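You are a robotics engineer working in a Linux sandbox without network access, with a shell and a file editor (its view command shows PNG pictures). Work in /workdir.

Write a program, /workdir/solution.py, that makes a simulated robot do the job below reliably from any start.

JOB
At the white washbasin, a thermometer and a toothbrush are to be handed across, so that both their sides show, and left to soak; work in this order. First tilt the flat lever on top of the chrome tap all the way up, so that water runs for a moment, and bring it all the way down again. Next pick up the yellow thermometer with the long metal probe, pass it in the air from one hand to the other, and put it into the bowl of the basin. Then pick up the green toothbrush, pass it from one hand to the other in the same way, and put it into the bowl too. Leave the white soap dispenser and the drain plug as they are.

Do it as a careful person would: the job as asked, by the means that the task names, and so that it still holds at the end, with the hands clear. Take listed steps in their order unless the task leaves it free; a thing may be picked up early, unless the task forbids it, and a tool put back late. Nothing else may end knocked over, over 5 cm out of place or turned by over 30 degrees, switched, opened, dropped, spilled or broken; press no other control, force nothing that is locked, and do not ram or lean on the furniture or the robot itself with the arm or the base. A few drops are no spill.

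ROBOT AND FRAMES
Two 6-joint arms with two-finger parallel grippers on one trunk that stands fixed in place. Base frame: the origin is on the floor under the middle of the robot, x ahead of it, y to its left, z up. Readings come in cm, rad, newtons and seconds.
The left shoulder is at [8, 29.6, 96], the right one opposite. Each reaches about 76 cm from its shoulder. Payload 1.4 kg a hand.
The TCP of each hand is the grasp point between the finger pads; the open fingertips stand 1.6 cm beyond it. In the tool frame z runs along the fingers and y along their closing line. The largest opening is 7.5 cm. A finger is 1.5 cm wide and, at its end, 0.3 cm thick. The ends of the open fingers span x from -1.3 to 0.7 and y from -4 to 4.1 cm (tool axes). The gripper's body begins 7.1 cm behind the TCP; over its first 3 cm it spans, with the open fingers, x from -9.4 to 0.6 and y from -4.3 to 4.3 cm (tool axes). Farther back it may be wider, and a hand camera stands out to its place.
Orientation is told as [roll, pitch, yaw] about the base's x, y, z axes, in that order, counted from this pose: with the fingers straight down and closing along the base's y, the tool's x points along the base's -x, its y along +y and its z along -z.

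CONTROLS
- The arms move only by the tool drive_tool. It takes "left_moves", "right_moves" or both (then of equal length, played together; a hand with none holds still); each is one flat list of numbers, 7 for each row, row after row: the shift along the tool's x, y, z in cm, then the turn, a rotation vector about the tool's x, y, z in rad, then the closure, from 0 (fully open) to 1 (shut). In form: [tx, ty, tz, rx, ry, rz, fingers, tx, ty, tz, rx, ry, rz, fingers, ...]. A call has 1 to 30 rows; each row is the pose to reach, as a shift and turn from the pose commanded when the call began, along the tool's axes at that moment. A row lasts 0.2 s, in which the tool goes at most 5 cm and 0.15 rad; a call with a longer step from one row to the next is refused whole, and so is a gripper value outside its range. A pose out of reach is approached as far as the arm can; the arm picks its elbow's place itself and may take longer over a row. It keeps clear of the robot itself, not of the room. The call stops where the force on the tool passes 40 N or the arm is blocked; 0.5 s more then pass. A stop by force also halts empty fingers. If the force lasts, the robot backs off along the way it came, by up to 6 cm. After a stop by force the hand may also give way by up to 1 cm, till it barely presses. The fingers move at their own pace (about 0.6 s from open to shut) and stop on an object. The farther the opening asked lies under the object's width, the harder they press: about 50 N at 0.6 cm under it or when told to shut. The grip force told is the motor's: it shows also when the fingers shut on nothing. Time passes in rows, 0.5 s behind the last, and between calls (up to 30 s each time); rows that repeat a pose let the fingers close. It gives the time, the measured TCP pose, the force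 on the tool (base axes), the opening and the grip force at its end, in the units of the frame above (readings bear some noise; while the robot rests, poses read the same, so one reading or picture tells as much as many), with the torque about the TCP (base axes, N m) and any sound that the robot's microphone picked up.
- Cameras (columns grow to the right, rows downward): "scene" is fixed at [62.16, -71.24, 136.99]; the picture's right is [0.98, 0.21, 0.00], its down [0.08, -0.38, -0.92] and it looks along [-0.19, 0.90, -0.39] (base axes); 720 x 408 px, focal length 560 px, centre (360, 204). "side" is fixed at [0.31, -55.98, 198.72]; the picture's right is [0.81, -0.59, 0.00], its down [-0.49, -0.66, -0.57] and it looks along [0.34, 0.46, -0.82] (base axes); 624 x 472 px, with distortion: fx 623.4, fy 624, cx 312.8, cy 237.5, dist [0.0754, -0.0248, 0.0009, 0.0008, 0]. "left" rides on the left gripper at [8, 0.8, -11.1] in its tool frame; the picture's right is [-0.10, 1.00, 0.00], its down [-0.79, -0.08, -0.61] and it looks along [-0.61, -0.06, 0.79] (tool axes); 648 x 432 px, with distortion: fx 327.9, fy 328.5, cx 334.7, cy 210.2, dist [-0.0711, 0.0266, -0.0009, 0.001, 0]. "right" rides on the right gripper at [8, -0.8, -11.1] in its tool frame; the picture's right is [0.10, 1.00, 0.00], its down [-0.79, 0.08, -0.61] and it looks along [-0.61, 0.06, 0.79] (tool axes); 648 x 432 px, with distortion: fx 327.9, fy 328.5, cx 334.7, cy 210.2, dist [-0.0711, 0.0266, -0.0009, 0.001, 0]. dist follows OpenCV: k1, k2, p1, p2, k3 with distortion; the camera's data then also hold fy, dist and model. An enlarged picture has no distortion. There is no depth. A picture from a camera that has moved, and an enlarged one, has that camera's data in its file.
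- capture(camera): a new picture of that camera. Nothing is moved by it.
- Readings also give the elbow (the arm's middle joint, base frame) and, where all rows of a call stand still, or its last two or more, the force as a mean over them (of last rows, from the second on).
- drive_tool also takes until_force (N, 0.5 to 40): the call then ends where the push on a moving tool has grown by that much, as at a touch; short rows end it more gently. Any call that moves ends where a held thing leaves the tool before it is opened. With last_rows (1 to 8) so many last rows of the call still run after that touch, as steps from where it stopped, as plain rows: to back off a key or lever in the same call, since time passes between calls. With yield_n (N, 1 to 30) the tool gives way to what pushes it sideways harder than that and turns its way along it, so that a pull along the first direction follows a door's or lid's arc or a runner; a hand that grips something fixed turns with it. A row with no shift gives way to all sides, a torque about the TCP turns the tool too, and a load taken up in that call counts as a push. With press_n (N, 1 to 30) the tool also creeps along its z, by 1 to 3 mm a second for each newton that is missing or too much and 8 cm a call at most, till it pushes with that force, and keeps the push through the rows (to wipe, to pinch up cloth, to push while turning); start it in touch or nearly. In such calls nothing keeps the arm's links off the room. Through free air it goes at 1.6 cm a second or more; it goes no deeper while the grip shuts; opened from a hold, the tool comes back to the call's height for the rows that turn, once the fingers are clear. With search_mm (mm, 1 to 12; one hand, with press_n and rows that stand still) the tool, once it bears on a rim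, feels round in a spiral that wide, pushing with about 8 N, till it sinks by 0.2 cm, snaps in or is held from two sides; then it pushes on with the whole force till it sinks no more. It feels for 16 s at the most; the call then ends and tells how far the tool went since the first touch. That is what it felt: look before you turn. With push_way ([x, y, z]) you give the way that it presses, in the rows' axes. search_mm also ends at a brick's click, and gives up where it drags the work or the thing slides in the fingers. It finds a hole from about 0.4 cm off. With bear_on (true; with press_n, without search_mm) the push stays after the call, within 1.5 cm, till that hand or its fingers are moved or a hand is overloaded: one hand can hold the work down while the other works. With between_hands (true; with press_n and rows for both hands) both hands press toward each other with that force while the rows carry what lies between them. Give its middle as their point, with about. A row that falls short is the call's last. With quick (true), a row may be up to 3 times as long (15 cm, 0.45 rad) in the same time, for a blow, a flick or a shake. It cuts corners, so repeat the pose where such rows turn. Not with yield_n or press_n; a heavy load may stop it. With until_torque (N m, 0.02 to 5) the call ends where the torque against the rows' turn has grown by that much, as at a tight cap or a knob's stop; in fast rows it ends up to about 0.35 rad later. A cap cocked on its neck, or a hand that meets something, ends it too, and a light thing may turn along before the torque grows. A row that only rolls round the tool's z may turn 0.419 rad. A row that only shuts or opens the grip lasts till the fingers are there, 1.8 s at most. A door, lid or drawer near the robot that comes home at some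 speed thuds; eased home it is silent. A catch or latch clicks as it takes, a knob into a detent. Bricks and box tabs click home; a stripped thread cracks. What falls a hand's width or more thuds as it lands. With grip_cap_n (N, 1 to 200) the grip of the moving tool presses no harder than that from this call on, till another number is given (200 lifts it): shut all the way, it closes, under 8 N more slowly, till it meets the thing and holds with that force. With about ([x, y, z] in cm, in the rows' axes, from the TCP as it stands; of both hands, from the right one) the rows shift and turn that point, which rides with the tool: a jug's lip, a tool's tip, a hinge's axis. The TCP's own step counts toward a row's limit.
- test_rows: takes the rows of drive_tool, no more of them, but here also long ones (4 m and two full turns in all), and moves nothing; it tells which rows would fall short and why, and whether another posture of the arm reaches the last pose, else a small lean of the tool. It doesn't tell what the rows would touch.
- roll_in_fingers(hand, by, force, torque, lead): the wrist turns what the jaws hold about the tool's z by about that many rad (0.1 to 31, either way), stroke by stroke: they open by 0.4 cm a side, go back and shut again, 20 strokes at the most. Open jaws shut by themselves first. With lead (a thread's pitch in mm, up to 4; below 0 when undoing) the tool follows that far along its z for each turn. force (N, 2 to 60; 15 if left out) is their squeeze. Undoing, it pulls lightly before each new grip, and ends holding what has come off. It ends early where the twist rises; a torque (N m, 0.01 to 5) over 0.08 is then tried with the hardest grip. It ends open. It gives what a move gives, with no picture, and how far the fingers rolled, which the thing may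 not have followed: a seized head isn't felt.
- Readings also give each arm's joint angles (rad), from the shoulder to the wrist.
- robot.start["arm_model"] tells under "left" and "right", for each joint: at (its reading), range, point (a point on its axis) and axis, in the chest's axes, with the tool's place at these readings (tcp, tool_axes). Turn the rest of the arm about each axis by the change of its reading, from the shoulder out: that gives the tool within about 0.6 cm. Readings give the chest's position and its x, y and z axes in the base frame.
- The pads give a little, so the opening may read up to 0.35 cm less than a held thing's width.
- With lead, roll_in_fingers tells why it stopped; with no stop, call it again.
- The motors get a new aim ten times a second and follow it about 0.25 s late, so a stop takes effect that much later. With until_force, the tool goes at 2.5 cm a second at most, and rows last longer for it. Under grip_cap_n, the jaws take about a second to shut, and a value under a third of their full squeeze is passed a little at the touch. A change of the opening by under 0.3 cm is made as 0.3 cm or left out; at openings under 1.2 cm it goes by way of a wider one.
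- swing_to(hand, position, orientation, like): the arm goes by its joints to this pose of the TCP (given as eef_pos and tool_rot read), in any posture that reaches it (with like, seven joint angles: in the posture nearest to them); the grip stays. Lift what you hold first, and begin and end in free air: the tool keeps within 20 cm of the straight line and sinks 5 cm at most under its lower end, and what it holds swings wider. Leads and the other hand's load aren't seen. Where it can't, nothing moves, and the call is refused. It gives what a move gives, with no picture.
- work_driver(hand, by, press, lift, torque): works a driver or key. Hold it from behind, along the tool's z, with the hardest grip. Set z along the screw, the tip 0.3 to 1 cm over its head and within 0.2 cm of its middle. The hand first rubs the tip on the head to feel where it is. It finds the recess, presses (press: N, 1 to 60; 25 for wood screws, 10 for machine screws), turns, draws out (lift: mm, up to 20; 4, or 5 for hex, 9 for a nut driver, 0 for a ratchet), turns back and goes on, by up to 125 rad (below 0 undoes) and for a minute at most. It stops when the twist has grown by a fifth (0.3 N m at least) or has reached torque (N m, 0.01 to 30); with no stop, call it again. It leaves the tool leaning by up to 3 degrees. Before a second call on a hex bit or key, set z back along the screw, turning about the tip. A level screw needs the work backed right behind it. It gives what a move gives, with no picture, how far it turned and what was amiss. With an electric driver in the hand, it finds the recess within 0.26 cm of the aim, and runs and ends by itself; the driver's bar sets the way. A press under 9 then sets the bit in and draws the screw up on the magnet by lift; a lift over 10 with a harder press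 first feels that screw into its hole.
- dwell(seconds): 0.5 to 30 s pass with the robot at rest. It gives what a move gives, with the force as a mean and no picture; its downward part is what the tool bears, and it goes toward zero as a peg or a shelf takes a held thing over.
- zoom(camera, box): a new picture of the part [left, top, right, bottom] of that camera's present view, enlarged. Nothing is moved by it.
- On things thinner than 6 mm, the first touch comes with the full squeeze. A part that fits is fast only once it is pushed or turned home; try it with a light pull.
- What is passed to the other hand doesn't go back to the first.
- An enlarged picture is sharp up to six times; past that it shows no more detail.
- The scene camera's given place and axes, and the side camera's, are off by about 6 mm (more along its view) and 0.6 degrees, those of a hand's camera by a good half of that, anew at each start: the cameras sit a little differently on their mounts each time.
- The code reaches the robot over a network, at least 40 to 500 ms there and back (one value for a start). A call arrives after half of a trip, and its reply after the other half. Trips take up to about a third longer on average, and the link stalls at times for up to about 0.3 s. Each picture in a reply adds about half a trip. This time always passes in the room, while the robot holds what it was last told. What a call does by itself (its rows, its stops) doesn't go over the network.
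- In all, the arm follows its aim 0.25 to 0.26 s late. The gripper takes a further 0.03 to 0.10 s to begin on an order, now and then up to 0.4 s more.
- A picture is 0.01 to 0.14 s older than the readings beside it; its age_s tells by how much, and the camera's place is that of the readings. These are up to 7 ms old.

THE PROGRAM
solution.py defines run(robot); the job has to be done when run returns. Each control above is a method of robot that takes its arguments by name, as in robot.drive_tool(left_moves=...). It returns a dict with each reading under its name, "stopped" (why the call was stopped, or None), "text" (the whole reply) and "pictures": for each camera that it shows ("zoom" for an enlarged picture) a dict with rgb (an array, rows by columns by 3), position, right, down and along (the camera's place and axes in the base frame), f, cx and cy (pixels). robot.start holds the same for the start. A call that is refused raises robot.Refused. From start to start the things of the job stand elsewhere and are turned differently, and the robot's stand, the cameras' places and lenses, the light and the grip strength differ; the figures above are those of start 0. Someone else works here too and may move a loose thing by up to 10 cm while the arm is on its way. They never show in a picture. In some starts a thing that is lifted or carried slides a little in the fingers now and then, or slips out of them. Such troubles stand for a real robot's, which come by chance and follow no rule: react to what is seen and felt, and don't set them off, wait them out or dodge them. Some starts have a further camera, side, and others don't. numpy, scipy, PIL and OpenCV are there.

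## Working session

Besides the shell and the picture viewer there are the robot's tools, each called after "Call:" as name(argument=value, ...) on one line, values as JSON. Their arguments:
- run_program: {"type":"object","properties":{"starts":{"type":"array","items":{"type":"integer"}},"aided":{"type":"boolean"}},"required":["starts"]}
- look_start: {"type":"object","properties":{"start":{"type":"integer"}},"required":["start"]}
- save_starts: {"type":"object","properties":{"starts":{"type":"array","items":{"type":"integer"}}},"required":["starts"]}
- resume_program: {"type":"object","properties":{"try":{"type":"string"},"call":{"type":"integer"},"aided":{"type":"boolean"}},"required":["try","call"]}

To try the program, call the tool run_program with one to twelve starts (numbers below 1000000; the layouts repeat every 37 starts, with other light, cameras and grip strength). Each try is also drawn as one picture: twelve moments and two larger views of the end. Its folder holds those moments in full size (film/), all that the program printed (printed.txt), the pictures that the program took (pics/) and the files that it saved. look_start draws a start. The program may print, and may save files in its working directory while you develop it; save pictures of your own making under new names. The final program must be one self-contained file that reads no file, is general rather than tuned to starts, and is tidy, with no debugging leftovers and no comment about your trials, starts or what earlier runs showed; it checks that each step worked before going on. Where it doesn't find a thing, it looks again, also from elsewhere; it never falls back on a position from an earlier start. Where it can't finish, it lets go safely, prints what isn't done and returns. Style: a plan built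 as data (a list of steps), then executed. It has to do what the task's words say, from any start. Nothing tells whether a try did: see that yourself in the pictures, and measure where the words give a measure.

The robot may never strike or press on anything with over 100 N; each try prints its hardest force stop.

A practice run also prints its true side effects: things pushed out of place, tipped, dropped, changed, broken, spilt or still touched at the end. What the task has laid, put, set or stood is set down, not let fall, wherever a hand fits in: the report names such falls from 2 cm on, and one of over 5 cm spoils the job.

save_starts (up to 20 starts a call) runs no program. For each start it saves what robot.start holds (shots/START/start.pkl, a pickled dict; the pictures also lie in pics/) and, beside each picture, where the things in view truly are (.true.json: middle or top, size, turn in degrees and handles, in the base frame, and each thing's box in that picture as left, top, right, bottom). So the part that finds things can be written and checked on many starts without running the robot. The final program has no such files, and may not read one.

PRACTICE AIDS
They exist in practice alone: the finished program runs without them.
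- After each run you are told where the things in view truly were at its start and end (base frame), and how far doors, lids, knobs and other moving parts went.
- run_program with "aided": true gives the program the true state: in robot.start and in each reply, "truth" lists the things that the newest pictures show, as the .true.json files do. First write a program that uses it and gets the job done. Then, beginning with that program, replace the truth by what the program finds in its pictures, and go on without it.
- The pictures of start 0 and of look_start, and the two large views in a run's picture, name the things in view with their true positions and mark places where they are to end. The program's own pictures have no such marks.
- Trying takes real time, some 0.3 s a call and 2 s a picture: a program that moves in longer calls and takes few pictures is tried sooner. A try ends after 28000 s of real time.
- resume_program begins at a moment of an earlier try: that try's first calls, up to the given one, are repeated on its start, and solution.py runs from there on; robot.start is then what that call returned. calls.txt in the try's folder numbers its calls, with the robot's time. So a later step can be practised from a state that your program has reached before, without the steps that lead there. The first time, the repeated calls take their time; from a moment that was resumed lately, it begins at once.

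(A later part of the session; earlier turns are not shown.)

```bash
cd /workdir && cat src/i_pick.py src/j_pass.py src/k_run.py
```

```text
# ---------------------------------------------------------------- picking up

def grasp(offset, depth, lean, sign=1, roll=0, turn=0):
    """A tool pose in a thing's frame: from above, with the camera towards its +x or -x end and leaning that way.

    The handle's axis passes between the fingers at this offset from its middle, and at this depth beyond the TCP.
    """
    axes = rot(turn * DEG * Z) @ rot(roll * DEG * X) @ axes_from(-Z, sign * X) @ rot(-lean * DEG * Y)
    return pose(offset * X - depth * axes[:, 2], axes)


def landed(tool, balls):
    """The tool's pose, raised or lowered till these balls (in its frame) just touch the basin."""
    balls = carry_balls(tool, balls)
    return shifted(tool, np.max(surface_height(balls[:, :3]) + balls[:, 3] - balls[:, 2]) * Z)


def crowding(hand, tool, opening, others):
    """A cost for how close the gripper is to the room, the basin and other things, with its fingertips down."""
    balls = gripper_balls(opening, hand.side)
    upper, balls = balls[:, 2] < -2, carry_balls(tool, balls)
    gaps = [(room_distance(balls[:, :3]) - balls[:, 3]).min(), (basin_distance(balls[upper, :3]) - balls[upper, 3]).min()]
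    return lack([*gaps, ball_gaps(balls, others).min()], [0.9, 1.2, 1.0]) + 10 * (min(gaps) < 0.05)


def shallowness(thing, tool, opening):
    """0 where both fingertips come down to the thing's underside, 1 where one only just reaches its top."""
    corners = [[[x, y * opening / 2, FINGER_TIP] for x in (-FINGER_EDGE, FINGER_EDGE)] for y in (-1, 1)]
    return max(0, 0.5 + carry(inv(thing.pose) @ tool, corners)[..., 2].min(1).max() / (2 * thing.half[2]))


def arm_cost(hand, tools, others, least=0.8):
    """A cost for the arm's postures at these tool poses, one after the other; inf if it can't take one with the least gap."""
    cost = 0.0
    for q in map(hand.solve, tools):
        gaps = [0] if q is None else hand.cell.room(hand.links(q), others)
        if min(gaps) < least:
            return np.inf
        cost += (hand.awkwardness(q) + lack(gaps, 3.0)) / len(tools)
    return cost


def cheapest(options, further_cost):
    """Of options (cost, ...), the one whose cost and further cost are least together. None if none will do."""
    best, least = None, 10.0
    for option in sorted(options, key=lambda each: each[0]):
        if option[0] >= least:
            break
        total = option[0] + further_cost(*option[1:])
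        if total < least:
            best, least = option[1:], total
    return best


def plan_pick(cell, thing, hand):
    """The grasp (in the thing's frame) and the opening with which this hand best picks the thing up, or None."""
    lying, others, options = cell.lying(but=thing), cell.obstacles(hand, but=thing), []
    shares = (-0.45, 0.45) if thing.taker is None else (-0.4, 0.1, 0.45)
    rolls = (0, 6, -6, 11, -11, 14, -14, 17, -17, 21, -21)
    for share, lean, sign, roll, turn, play in itertools.product(shares, (10, 22, 33, 42), (1, -1), rolls, (-9, 0, 9), (2.2, 1.6, 1.2)):
        opening = round(2 * thing.half[1] + play, 1)
        tool = landed(thing.pose @ grasp(share * thing.half[0], 1.1, lean, sign, roll, turn), gripper_balls(opening, hand.side))
        cost = (roll / 25) ** 2 + (turn / 9) ** 2 / play + ((lean - 27) / 30) ** 2 + 0.4 * (2.2 - play) ** 2 + 0.15 * (share * sign < 0)
        cost += 0.6 * sum(np.all(np.less(apart(tool, each), [2, 15 * DEG])) for each in thing.missed)
        options.append((cost + 2.5 * shallowness(thing, tool, opening) ** 2 + 3 * crowding(hand, tool, opening, lying), tool, opening))
    best = cheapest(options, lambda tool, _: arm_cost(hand, [backed(tool, by) for by in (-1.5, 6)], others))
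    return None if best is None else (inv(thing.pose) @ best[0], best[1])


def close_in(hand, thing, grip, opening):
    """Bring the open fingers close over the thing, while watching it. Tells whether it still lies as planned."""
    planned = thing.pose
    if not hand.travel(backed(planned @ grip, 6), opening, margin=1.5):
        return False
    for distance in (3.0, None):
        if thing not in survey(hand):
            thing.pose = None
            return False
        shift, turn = apart(thing.pose, planned)
        if shift > 1.5 or turn > 10 * DEG:
            return False
        if distance is not None and not hand.settle(backed(thing.pose @ grip, distance), within=0.15):
            return False
    return True


def draw_out(hand):
    """If part of the held thing is under the plug's cap, move it out from there by the shortest way."""
    thing = hand.load
    frame = hand.tool() @ thing.grip
    along = np.clip(carry(inv(frame), PLUG)[0], -thing.half[0], thing.half[0] + thing.tail[0])
    nearest = carry(frame, along * X) - PLUG
    lacking = PLUG_RADIUS + (thing.half[1] if along < thing.half[0] + 1 else thing.tail[1]) + 0.8 - np.hypot(*nearest[:2])
    if nearest[2] < 0 < lacking:
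        hand.slide(shifted(hand.tool(), lacking * unit(nearest * [1, 1, 0]) + 0.5 * Z), step=0.5, opening=0, push=NO_PUSH)


def lift(hand):
    """Raise the held thing off the basin, the way that has most room."""
    others, balls = hand.cell.obstacles(hand), hand.balls()

    def cost(by):
        return sum(lack(hand.cell.room(balls + [*share * by, 0], others), 2.5) for share in (0.3, 0.6, 1)) + 0.02 * np.linalg.norm(by)

    ways = np.array(list(itertools.product((-2, -1, 0), (-2, -1, 0, 1, 2), (3.5,))))
    hand.slide(shifted(hand.tool(), min(ways, key=cost)), step=0.7, opening=0, push=NO_PUSH)


def pinch(hand, thing, **options):
    """Close the fingers on the thing's handle, and tell whether they hold it. If not, open them again.

    On a wide handle they are told to stop early, so that one finger alone can't shove it far.
    """
    before, width = hand.opening, 2 * thing.half[1]
    hand.set_opening(width - 0.7 if width > 2 else 0, **options)
    if -0.4 < hand.width - width < 0.7:
        return True
    hand.set_opening(before, push=NO_PUSH)
    return False


def take_up(hand, thing, grip):
    """Go down round the thing, shut the fingers and lift. Tells whether they hold it."""
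    tool = landed(thing.pose @ grip, gripper_balls(round(hand.width, 1), hand.side))
    hand.slide(backed(tool, -0.3), step=0.6)
    hand.drive([hand.q], push=-2.5 * Z, rest=2)
    if hand.tool()[2, 3] < tool[2, 3] + 0.8 and pinch(hand, thing, push=-2.5 * Z):
        hand.hold(thing, thing.pose)
        draw_out(hand)
        lift(hand)
        return True
    hand.slide(backed(tool, 6), push=NO_PUSH)
    return False


def check_grip(hand):
    """See how the thing now sits in the fingers; it may have slid along them or swung between them. Gives the view."""
    thing, view = hand.load, hand.look()
    for swung, slid in ((0, 0), (0, -2), (0, 2), (-25, 0), (25, 0), (0, -4), (0, 4)):
        fit = thing.fit(hand.tool() @ pose(axes=rot(swung * DEG * Y)) @ thing.grip @ pose(slid * X), Thing.IN_HAND, [view])
        if fit is not None and fit[1] > 0.6:
            thing.grip = inv(hand.tool()) @ thing.oriented(fit[0], thing.blue_vote(view, fit[0]))
            break
    return view


def in_bowl(thing):
    return thing.pose is not None and thing.balls(thing.pose)[:, 2].max() < DECK - 2


def pick_up(cell, name):
    """Take the thing in a hand. One that fell into the bowl after it was passed stays there if its taker can't get at it."""
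    thing = cell.things[name]
    for _ in range(6):
        if thing.pose is None:
            look_for(cell, thing)
        soaking = thing.taker is not None and in_bowl(thing)
        hands = [cell.left, cell.right] if thing.taker is None else [thing.taker] + [cell.other(thing.taker)] * (not soaking)
        for hand in hands:
            stand_by(cell.other(hand))
            plan = plan_pick(cell, thing, hand)
            if plan is not None:
                break
        else:
            if soaking:
                return
            thing.pose = None
            raise Setback(f"no hand can get at the {name}")
        planned = thing.pose
        if close_in(hand, thing, *plan) and take_up(hand, thing, plan[0]):
            check_grip(hand)
            return
        if thing.pose is None or apart(thing.pose, planned)[0] < 1.5:
            thing.missed.append(planned @ plan[0])
    raise Setback(f"the {name} couldn't be picked up")


# ---------------------------------------------------------------- passing across

OPPOSITE = pose(axes=rot(np.pi * X))


def seat(thing):
    """A frame of the held thing, in the tool's: along the handle towards the camera, and with its z towards the hand."""
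    along = thing.grip[:3, 0] * np.sign(thing.grip[0, 0])
    return pose(thing.grip[:3, 3], axes_from(np.cross(Y, along), along))


def second_grasp(thing, lean):
    """Where the other hand takes the held thing, from the opposite side: its tool's pose in the holder's tool frame."""
    def cost(tool):
        return lack(finger_gap(np.eye(4), tool), 2.2) + 0.05 * (np.linalg.norm(tool[:3, 3] - thing.grip[:3, 3]) / thing.half[0]) ** 2

    offsets = np.linspace(-1, 1, 21) * (thing.half[0] - 1.7)
    return min((seat(thing) @ OPPOSITE @ grasp(offset, 0.3, lean) for offset in offsets), key=cost)


def reach_cost(taker, tool, least):
    return arm_cost(taker, [backed(tool, by) for by in (-2.5, 0, 8)], taker.cell.lying(), least)


def plan_pass(cell, thing):
    """The giver's tool pose over the bowl, or None. Both cameras are on the robot's side."""
    giver, taker, lying = thing.holder, cell.other(thing.holder), cell.lying()
    grasps, options = {lean: second_grasp(thing, lean) for lean in (18, 28)}, []
    held = np.r_[gripper_balls(6.0, giver.side), thing.balls(thing.grip)]
    for x, y, z, heading, roll in itertools.product((-21, -24), (2, 6), (92, 95), (120, 135, 150, 165), (-20, 0, 20)):
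        axes = rot(heading * DEG * Z) @ rot(roll * DEG * X) @ axes_from(-giver.side * Y, X)
        tool = pose([x, y, z], axes) @ inv(seat(thing))
        for lean, second in grasps.items():
            both = carry_balls(tool, np.r_[held, carry_balls(second, gripper_balls(FULL_OPENING, taker.side))])
            cost = 3 * lack(cell.room(both, lying), 3.5) + 0.05 * (z - 92) + 0.02 * np.hypot(x + 21, y - 2) + (roll / 60) ** 2
            options.append((cost + 0.1 * (lean < 20), tool, tool @ second))
    best = cheapest(options, lambda tool, second: arm_cost(giver, [tool], lying, 2.5) + reach_cost(taker, second, 3.0))
    return None if best is None else best[0]


def reach_across(giver, taker):
    """Bring the taker's open fingers round the held thing. Gives the thing's pose as the taker sees it, or None."""
    thing, views = giver.load, []
    frame = giver.tool() @ thing.grip
    options = [(((lean - 26) / 25) ** 2, second_grasp(thing, lean)) for lean in (12, 18, 23, 28, 33)]
    best = cheapest(options, lambda second: reach_cost(taker, giver.tool() @ second, 1.8))
    if best is None:
        return None
    for distance in (7.0, 3.5, 0.0):
        giver.feel_load()
        goal = backed(frame @ inv(thing.grip) @ best[0], distance)
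        if not (taker.settle(goal, within=0.25, step=1.0) if views else taker.travel(goal, FULL_OPENING - 1.5)):
            return None
        views.append(taker.look(at_basin=not views))
        fit = thing.fit(giver.tool() @ thing.grip, Thing.OFFERED, views)
        frame = frame if fit is None else fit[0]
    return frame


def pass_across(cell, name):
    thing = cell.things[name]
    if thing.holder in (None, thing.taker):
        return
    giver, taker = thing.holder, cell.other(thing.holder)
    for _ in range(4):
        offer = plan_pass(cell, thing)
        if offer is None or not giver.travel(offer, step=2.0):
            stand_by(taker)
            check_grip(giver)
            continue
        check_grip(giver)
        frame = reach_across(giver, taker)
        if frame is not None and pinch(taker, thing):
            taker.hold(giver.release(), frame)
            thing.taker = taker
            giver.set_opening(taker.width + 2.5)
            giver.slide(backed(giver.tool(), 7), step=1.0, push=NO_PUSH)
            taker.set_opening(0, push=NO_PUSH)
            return
        if apart(taker.tool(), giver.tool())[0] < 12:
            taker.slide(backed(taker.tool(), 6), push=NO_PUSH)
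    raise Setback(f"the {name} couldn't be passed across")


# ---------------------------------------------------------------- laying in the bowl

def touching_down(hand, tool):
    """The tool's pose, raised or lowered till the held thing or the opened fingers are just over the basin."""
    thing = hand.load
    fingers = gripper_balls(round(hand.width + 1.2, 1), hand.side)
    return landed(tool, np.r_[fingers, thing.balls(thing.grip), carry_balls(thing.grip, thing.spared)])


def lowered(hand, rest):
    """The tool's pose when the held thing is as near to this resting pose as the fingers let it come, and its fall from there."""
    sign = np.sign(hand.load.grip[0, 0])
    tool = pose(rest[:3, 3], axes_from(rest[:3, 2], sign * rest[:3, 0])) @ inv(seat(hand.load))
    down = touching_down(hand, tool)
    return down, down[2, 3] - tool[2, 3]


def plan_lay(cell, hand):
    """Where in the bowl the held thing is best laid, or None."""
    thing, lying, others, options = hand.load, cell.lying(), cell.obstacles(hand), []
    for x, y, heading in itertools.product(np.arange(-28, -11, 1.5), np.arange(-12, 15, 2), np.arange(0, 360, 15)):
        way = rot(heading * DEG * Z) @ X
        rest = thing.resting(np.array([x, y, 0]) - thing.tail[0] / 2 * way, way)
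        balls = thing.balls(rest)
        gaps = (room_distance(balls[:, :3]) - balls[:, 3]).min(), ball_gaps(balls, lying).min()
        height = balls[:, 2].max() - (DECK - BOWL_DEPTH)
        if min(gaps) > 0.8 and height < 4.5:
            tool, fall = lowered(hand, rest)
            hollow = rest[2, 3] - surface_height(rest[:3, 3]) - thing.half[2]
            cost = 2 * lack(gaps, 2.5) + (height / 4) ** 2 + 0.3 * fall + 0.5 * hollow + (np.hypot(*[x, y] - BOWL_MIDDLE) / 12) ** 2
            options.append((cost + 3 * crowding(hand, tool, round(hand.width + 1.5, 1), lying), rest, tool))
    best = cheapest(options, lambda _, tool: arm_cost(hand, [tool, shifted(tool, 5 * Z)], others))
    return None if best is None else best[0]


def let_go(hand, rest):
    """Open the fingers, and take the hand away from the thing, which is to come to this pose."""
    hand.release().pose = rest
    hand.set_opening(hand.width + 1.5)
    hand.slide(shifted(backed(hand.tool(), 5), 2 * Z), step=1.0, push=NO_PUSH)


def lay_in_bowl(cell, name):
    thing = cell.things[name]
    hand = thing.holder
    if hand is None:
        return
    stand_by(cell.other(hand))
    for _ in range(4):
        check_grip(hand)
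        rest = plan_lay(cell, hand)
        if rest is None or not hand.travel(shifted(lowered(hand, rest)[0], 4 * Z), step=2.0):
            continue
        survey(hand, check_grip(hand))
        if ball_gaps(thing.balls(rest), cell.lying()).min() < 0.2:
            continue
        tool = lowered(hand, rest)[0]
        hand.settle(shifted(tool, 2 * Z), within=0.3)
        hand.slide(tool, step=0.4)
        if hand.tool()[2, 3] > tool[2, 3] + 1.0:
            hand.slide(shifted(tool, 5 * Z), push=NO_PUSH)
            continue
        let_go(hand, rest)
        if thing not in survey(hand):
            thing.pose = None
            look_for(cell, thing)
        if in_bowl(thing):
            return
        break
    raise Setback(f"the {name} didn't come to lie in the bowl")


def set_down(cell, name):
    """Lower a thing that is still held onto the basin, with no regard to how it will lie, and let it go."""
    hand = cell.things[name].holder
    if hand is not None:
        hand.travel(leaning([-24, 5, DECK], 0, -90 if hand is cell.left else 0))
        hand.slide(touching_down(hand, hand.tool()), step=0.5)
        let_go(hand, None)


# ---------------------------------------------------------------- the job

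def look_over(cell):
    """Let the left hand find its bearings, and both hands see the things."""
    for hand, lookout in ((cell.right, 0), (cell.left, 0), (cell.left, 1)):
        if hand.travel(LOOKOUTS[hand.name][lookout], FULL_OPENING):
            survey(hand)


def stand_back(cell):
    if not all([stand_by(cell.left), stand_by(cell.right)]):
        raise Setback("the hands didn't come clear")


Step = collections.namedtuple("Step", "part action arguments", defaults=[()])
TRIES = 5  # for each part of the job; after a setback that part is begun again

PLAN = [
    Step("finding the basin", find_basin),
    Step("running the tap", fork_lever),
    Step("running the tap", swing_lever, ["up"]),
    Step("running the tap", let_run, [1.0]),
    Step("running the tap", swing_lever, ["down"]),
    Step("running the tap", leave_lever),
    Step("looking for the things", look_over),
    *(Step(f"handing the {name} across into the bowl", action, [name])
      for name in ("thermometer", "toothbrush") for action in (pick_up, pass_across, lay_in_bowl)),
    Step("taking the hands away", stand_back),
]


def make_safe(cell):
    """Leave the tap shut, what is held laid down and the hands clear, as far as each of these can be done."""
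    at_lever = apart(cell.right.tool(), fork_pose(cell.lever))[0] < 3
    actions = [(swing_lever, "down"), (leave_lever,)] * bool(at_lever)
    actions += [(action, name) for name in cell.things for action in (lay_in_bowl, set_down)]
    for action, *arguments in actions + [(stand_back,)] * cell.bearings.found:
        with contextlib.suppress(Setback, cell.robot.Refused):
            action(cell, *arguments)


def run(robot):
    cell, parts, setbacks, index = Cell(robot), [step.part for step in PLAN], collections.Counter(), 0
    while index < len(PLAN):
        step = PLAN[index]
        try:
            step.action(cell, *step.arguments)
            index += 1
        except (Setback, robot.Refused, np.linalg.LinAlgError) as trouble:
            make_safe(cell)
            setbacks[step.part] += 1
            index = parts.index(step.part)
            if setbacks[step.part] == TRIES:
                print(f"Not done: {', '.join(dict.fromkeys(parts[index:]))} ({trouble}).")
                return
```

```bash
cd /workdir && cat dry.py; echo ------; cat t44.py; echo ------; cat t37.py; echo -----; cat dev.py; echo -----; cat devtail.py; echo -----; cat x4.py; cat ed.py
```

```text
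exec(open("/workdir/dev.py").read())
import sys
class Fake:
    class Refused(Exception): pass
    def __init__(s,n): s.start=pickle.load(open(f'shots/{n}/start.pkl','rb'))
def drive(self,path,opening=None,push=None,rest=1):
    self.q=self.aim=list(path)[-1]; self.cell.rows+=len(list(path))
    if opening is not None: self.opening=opening; self.width=opening if opening>getattr(self.cell,'w',0)-0.6 else self.cell.w
    return True
Hand.drive=drive
def survey(hand,view=None): return list(hand.cell.things.values())
def check_grip(hand,at_basin=True): return True
Hand.look=lambda self,at_basin=True:None
Thing.fit=lambda self,g,s,v:(g,1)
Cell.call=lambda *a,**k:None
def setup(s):
    c=Cell(Fake(s)); B=truebasin(s); c.bearings.state[:]=0; c.bearings.state[:3]=B[0,3],B[1,3],np.arctan2(B[1,0],B[0,0]); c.bearings.found=True; c.rows=0; T=lib.truth(s); B=inv(B)
    for n,t in c.things.items():
        tt=T['bath thermometer' if n[1]=='h' else 'toothbrush']; a=B[:3,:3]@rot(tt['yaw']*DEG*Z)@X; t.pose=t.resting(carry(B,tt['centre'])-a*t.tail[0]/2,a)
    return c
def desc(g): return f'off {g[0,3]:4.1f} sg {np.sign(g[0,0]):+.0f} lean {np.arcsin(abs(g[0,2]))/DEG:.0f} roll {np.arcsin(g[2,1])/DEG:3.0f} turn {np.arcsin(g[0,1])/DEG:.0f}'
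OUT=[]
def spy(n,f):
    old=globals()[n]
    def g(*a):
        t0=time.time(); r=old(*a); OUT.append(f'{n[5:]} {time.time()-t0:.1f}s '+('None' if r is None else f(r,*a))); return r
    globals()[n]=g
spy('plan_pick',lambda r,c,t,h:f'{h.name[0]} {t.pose[:2,3].round(1)} {desc(r[0])} w{r[1]}')
spy('plan_pass',lambda r,c,t:f'{r[:3,3].round()}')
spy('plan_lay',lambda r,c,h:f'{carry(r,h.load.tail[0]/2*X).round(1)} {np.arctan2(r[1,0],r[0,0])/DEG:.0f} f{lowered(h,r)[1]:.1f}')
_t=Hand.travel
def travel(self,goal,*a,**k):
    r=_t(self,goal,*a,**k)
    if not r: OUT.append(f'FAIL {self.name} {goal[:3,3].round()} ik={self.solve(goal) is not None}')
    return r
Hand.travel=travel
def job(c,names=None):
    for n in names or c.things:
        c.w=2*c.things[n].half[1]
        try: pick_up(c,n); pass_across(c,n); lay_in_bowl(c,n)
        except Setback as e: OUT.append('STUCK '+str(e))
        print('   ',' | '.join(OUT)); OUT.clear()
if __name__=='__main__':
  for s in map(int,sys.argv[1:]):
    c=setup(s); print(s); find_basin(c); look_over(c); job(c,os.environ.get('N','').split()); stand_back(c)
------
"""hand-over poses: continuous search"""
exec(open('/workdir/dry.py').read().split("if __name__")[0])
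c=setup(0); find_basin(c); look_over(c); rng=np.random.default_rng(0)
lo=np.array([-26,0,90,90,-40,-50,15]); hi=np.array([-15,14,95,200,40,50,32])
for n,off,sign,lean in (('thermometer',1.9,-1,19),('thermometer',1.9,1,35),('thermometer',-1.9,-1,35),('thermometer',-1.9,1,30),('toothbrush',2.8,1,33),('toothbrush',-2.8,-1,33),('toothbrush',2.8,-1,33)):
    t=c.things[n]; g,k=c.left,c.right; t.grip=inv(grasp(off,1.1,lean,sign)); held=np.r_[gripper_balls(6.0,1),t.balls(t.grip)]; lying=c.lying(); S={l:second_grasp(t,l) for l in range(15,33)}
    def ev(p):
        x,y,z,hd,roll,pitch,tl=p; second=S[int(tl)]
        tool=pose([x,y,z],rot(hd*DEG*Z)@rot(-pitch*DEG*Y)@rot(roll*DEG*X)@axes_from(-Y,X))@inv(seat(t)); qs=[g.solve(tool)]+[k.solve(backed(tool@second,b)) for b in (-2,8)]
        if any(q is None for q in qs): return -9,0,0,0,0
        room=c.room(carry_balls(tool,np.r_[held,carry_balls(second,gripper_balls(7.5,-1))]),lying).min(); lg=min(c.room(h.links(q),lying).min() for h,q in zip((g,k,k),qs))
        m=min(g.chain.leeway(qs[0]).min(),*(k.chain.leeway(q).min() for q in qs[1:]))
        return m-.15*max(0,3-room)-.15*max(0,3.2-lg),m,room,lg,post_distance(t.balls(tool@t.grip)[:,:3]*[1,1,0],*PLUG[:2],3.25,90).min()
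    P=rng.uniform(lo,hi,(1500,7)); E=np.array([ev(p)[0] for p in P])
    for it in range(7):
        top=P[np.argsort(-E)[:12]]; N=np.clip(top[rng.integers(12,size=200)]+rng.normal(0,1,(200,7))*(hi-lo)*.07,lo,hi); P=np.r_[P,N]; E=np.r_[E,[ev(p)[0] for p in N]]
    print(n,off,sign,lean); [print('   ',P[i].round(0),np.array(ev(P[i]))) for i in np.argsort(-E)[[0,15]]]
------
exec(open('/workdir/dry.py').read().split("if __name__")[0])
_r=reach_across
def reach_across(g,t):
    r=_r(g,t); m=lambda h:np.minimum(h.q-h.chain.low,h.chain.high-h.q)
    OUT.append(f"\n      giver z{g.tool()[:3,2]} m{m(g).min():.2f}@{m(g).argmin()} room {g.cell.room(g.links(g.q),g.cell.lying())[:2]} taker q{t.q} m{m(t).min():.2f}@{m(t).argmin()} room {t.cell.room(t.links(t.q),t.cell.lying())[:2]} lean {np.arcsin(abs(t.tool()[:3,2]@(g.tool()@g.load.grip)[:3,0]))/DEG:.0f}\n"); return r
for s in map(int,sys.argv[1:]):
    c=setup(s); print(s); find_basin(c); look_over(c)
    if s==0: print(c.right.chain.low,c.right.chain.high)
    for n in c.things:
        c.w=2*c.things[n].half[1]; pick_up(c,n); pass_across(c,n); print('   ',' | '.join(OUT),end=''); OUT.clear(); t=c.things[n]; t.holder.release(); stand_back(c)
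-----
import glob,pickle,os,json,time
import numpy as np
np.set_printoptions(precision=2,suppress=True,linewidth=200)
for _f in sorted(glob.glob('/workdir/src/[a-y]_*.py')): exec(compile(open(_f).read(),_f,'exec'))
import lib
from lib import gam
from mont import montage
def picdict(png):
    p=json.load(open(png[:-4]+'.json')); p['rgb']=cv2.imread(png)[:,:,::-1].copy(); return p
def toolpose(r,h): return pose(r[h+'_eef_pos'],lib.rpy2R(r[h+'_tool_rot']))
def truebasin(s):
    F=lib.tapframe(s); return pose(F.o,F.R)
def show(view,g=.75): return gam(view.rgb[:,:,::-1].copy(),g)
def poly(im,P,col=(0,255,0),closed=False): cv2.polylines(im,[np.round(np.clip(P,-4000,4000)*8).astype(np.int32)],closed,col,1,cv2.LINE_AA,3)
def dot(im,p,col=(0,0,255),r=2): cv2.circle(im,tuple(int(x) for x in np.round(np.clip(p,-4000,4000)*8)),int(r*8),col,1,cv2.LINE_AA,3)
def devviews(run):
    LOG,V=pickle.load(open(run+'/dev.pkl','rb')); out=[]; fs=sorted(f for f in glob.glob(run+'/pics/*.png') if not os.path.basename(f).startswith('000'))
    caps=[i+1 for i,l in enumerate(LOG) if l[0] in('capture','zoom')]
    for d in V:
        f=fs[caps.index(d['call'])]; v=View(picdict(f)); v.camera=d['camera']; v.hide_hulls(gripper_hulls(d['width']),d['mount'],7); v.hide_hulls([PLUG_CAP],v.camera,6); v.d=d; v.png=f; out.append(v)
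    return out
-----


# ======== development only
import pickle, time, traceback
np.set_printoptions(precision=2, suppress=True, linewidth=200)
LOG = []; TRUTH = {}; VIEWS = []; OUT = open('dbg.txt', 'w'); NAMES = {'thermometer': 'bath thermometer', 'toothbrush': 'toothbrush'}
def dbg(*a): print(*a, file=OUT, flush=True)
def wrap(owner, name):
    def deco(f):
        old = owner[name] if isinstance(owner, dict) else getattr(owner, name)
        new = lambda *a, **k: f(old, *a, **k)
        new.__name__ = name
        if isinstance(owner, dict): owner[name] = new
        else: setattr(owner, name, new)
    return deco
G = globals()
@wrap(Cell, 'call')
def _(old, self, control, **arguments):
    reply = old(self, control, **arguments); G['CELL'] = self
    for t in reply.get('truth') or []: TRUTH[t['name']] = t
    self.now = reply.get('time', getattr(self, 'now', 0)); self.calls = getattr(self, 'calls', 0) + 1
    LOG.append((control, arguments, {k: v for k, v in reply.items() if k != 'pictures'}, self.bearings.state.copy(), None))
    extra = [l[:200] for l in reply['text'].split('\n') if l and not l.startswith(('left_', 'right_', 'chest', 'time:', 'truth')) and 'joints allow' not in l and 'stops so far' not in l]
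    if extra and control not in ('capture', 'zoom'): dbg('   !', self.calls, reply.get('stopped'), extra)
    return reply
@wrap(G, 'match_landmarks')
def _(old, view, *a):
    r = old(view, *a); view.pairs, view.merit = r[2:]; return r
@wrap(Hand, 'look')
def _(old, self, *a, **k):
    before = self.tool(); v = old(self, *a, **k); d = untwist(inv(before) @ self.tool())
    dbg('  look', self.cell.calls, self.name, ''.join(str(LANDMARKS.index(m)) for m, _, _ in getattr(v, 'pairs', [])), round(getattr(v, 'merit', 0)), 'at', self.tool()[:3, 3], 'step', d[:3], (d[3:] / DEG).round(1))
    VIEWS.append(dict(call=self.cell.calls, hand=self.name, camera=v.camera, tool=self.tool(), width=self.width, mount=self.errors()[3], truth=dict(TRUTH), basin=self.errors()[0],
                      things={n: (t.pose, t.holder and t.holder.tool() @ t.grip) for n, t in self.cell.things.items()}))
    return v
def off(thing, frame):
    t = TRUTH.get(NAMES[thing.name])
    if not t or 'basin tap collar' not in TRUTH or 'washbasin' not in TRUTH: return ''
    B = inv(pose([*TRUTH['basin tap collar']['centre'][:2], 0], rot(TRUTH['washbasin']['yaw'] * DEG * Z)))
    mid = carry(frame, thing.tail[0] / 2 * X); a = B[:3, :3] @ rot(t['yaw'] * DEG * Z) @ X
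    return f"err {mid - carry(B, t['centre'])} yaw {np.degrees(np.arctan2(np.cross(a, frame[:3, 0])[2], a @ frame[:3, 0])):.0f} tilt {t['tilt']}"
def tell(f): return f"{f[:3, 3].round(1)} x{f[:3, 0]} z{f[:3, 2]}"
@wrap(Thing, 'spot')
def _(old, self, view):
    r = old(self, view)
    if r: dbg('    spot', self.name, self.pose[:3, 3].round(1), round(np.arctan2(self.pose[1, 0], self.pose[0, 0]) / DEG), f'v{self.tail_votes:.1f}', off(self, self.pose))
    return r
@wrap(Thing, 'fit')
def _(old, self, guess, slack, views):
    r = old(self, guess, slack, views)
    if slack is Thing.IN_HAND or slack is Thing.OFFERED:
        d = None if r is None else untwist(inv(guess) @ r[0])
        dbg('    fit', 'hand' if slack is Thing.IN_HAND else 'offer', None if r is None else f'{r[1]:.2f} {d[:3]} {(d[3:] / DEG).round()} {off(self, r[0])}')
        VIEWS[-1]['fit'] = (self.name, guess, r and r[0])
    return r
@wrap(Hand, 'travel')
def _(old, self, goal, *a, **k):
    r = old(self, goal, *a, **k)
    if not r: dbg('  travel FAILED', self.name, tell(goal), self.solve(goal) is not None)
    return r
@wrap(Hand, 'set_opening')
def _(old, self, opening, **k):
    before = self.tool(); r = old(self, opening, **k); dbg('  grip', self.cell.calls, self.name, round(opening, 1), '->', self.width, self.squeeze, 'at', self.tool()[:3, 3], 'moved', self.tool()[:3, 3] - before[:3, 3], 'F', bforce(self)); return r
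@wrap(G, 'lever_angle')
def _(old, hand, way):
    r = old(hand, way); dbg('  lever', round(r / DEG, 1), bforce(hand)); return r
for _n in ('plan_pick', 'plan_pass', 'plan_lay'):
    @wrap(G, _n)
    def _(old, cell, *a, _n=_n):
        t0 = time.process_time(); r = old(cell, *a)
        dbg('  ' + _n, f'{time.process_time() - t0:.1f}s', None if r is None else tell(r) if _n != 'plan_pick' else (tell(r[0]), r[1])); return r
for _n in ('close_in', 'take_up'):
    @wrap(G, _n)
    def _(old, hand, *a, _n=_n):
        r = old(hand, *a); dbg('  ' + _n, hand.name, r); return r
def _logged(step):
    def f(cell, *a):
        dbg('STEP', step.__name__, *a, 'call', getattr(cell, 'calls', 0), 't', getattr(cell, 'now', 0))
        try: return step(cell, *a)
        except Exception as e: dbg('  RAISED', repr(e), '' if isinstance(e, Setback) else traceback.format_exc()); raise
    return f
PLAN[:] = [s._replace(action=_logged(s.action)) for s in PLAN]; make_safe = _logged(make_safe)
def save(): pickle.dump((LOG, VIEWS), open('dev.pkl', 'wb'))
def bforce(h): return (h.force @ h.errors()[0][:3, :3]).round(1)
@wrap(G, 'run')
def _(old, robot):
    try: old(robot)
    finally: save(); dbg('END', CELL.calls, CELL.now)
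-----


# ======== development only: let a thing fall once, to practise the recovery
_chance = {}
@wrap(Hand, 'drive')
def _(old, self, path, opening=None, push=None, rest=1):
    path = list(path)
    if not _chance:
        g = np.random.default_rng(int(abs(self.cell.robot.start['left_eef_pos'][1] * 100 + self.cell.robot.start['pictures']['left']['f'] * 1000)))
        _chance.update(name=['thermometer', 'toothbrush'][g.integers(2)], giver=g.random() < 0.65, share=g.uniform(0.05, 1), done=False); dbg('DROP PLAN', _chance)
    t = self.load
    if t is not None and not _chance['done'] and t.name == _chance['name'] and (t.taker is None) == _chance['giver'] and len(path) > 11:
        _chance['done'] = True
        old(self, path[:1 + int(len(path) * _chance['share'])], opening, push, 0); dbg('DROP at', self.tool()[:3, 3], self.cell.calls)
        old(self, [self.q], self.width + 0.8, None, 2); old(self, [self.q], 0, None, 3)
    return old(self, path, opening, push, rest)
def sub(f,a,b,n=1):
    f='/workdir/src/'+f if '/' not in f and not f.startswith('dev') else f
    s=open(f).read(); assert s.count(a)>=1,(f,a); open(f,'w').write(s.replace(a,b,n))
```

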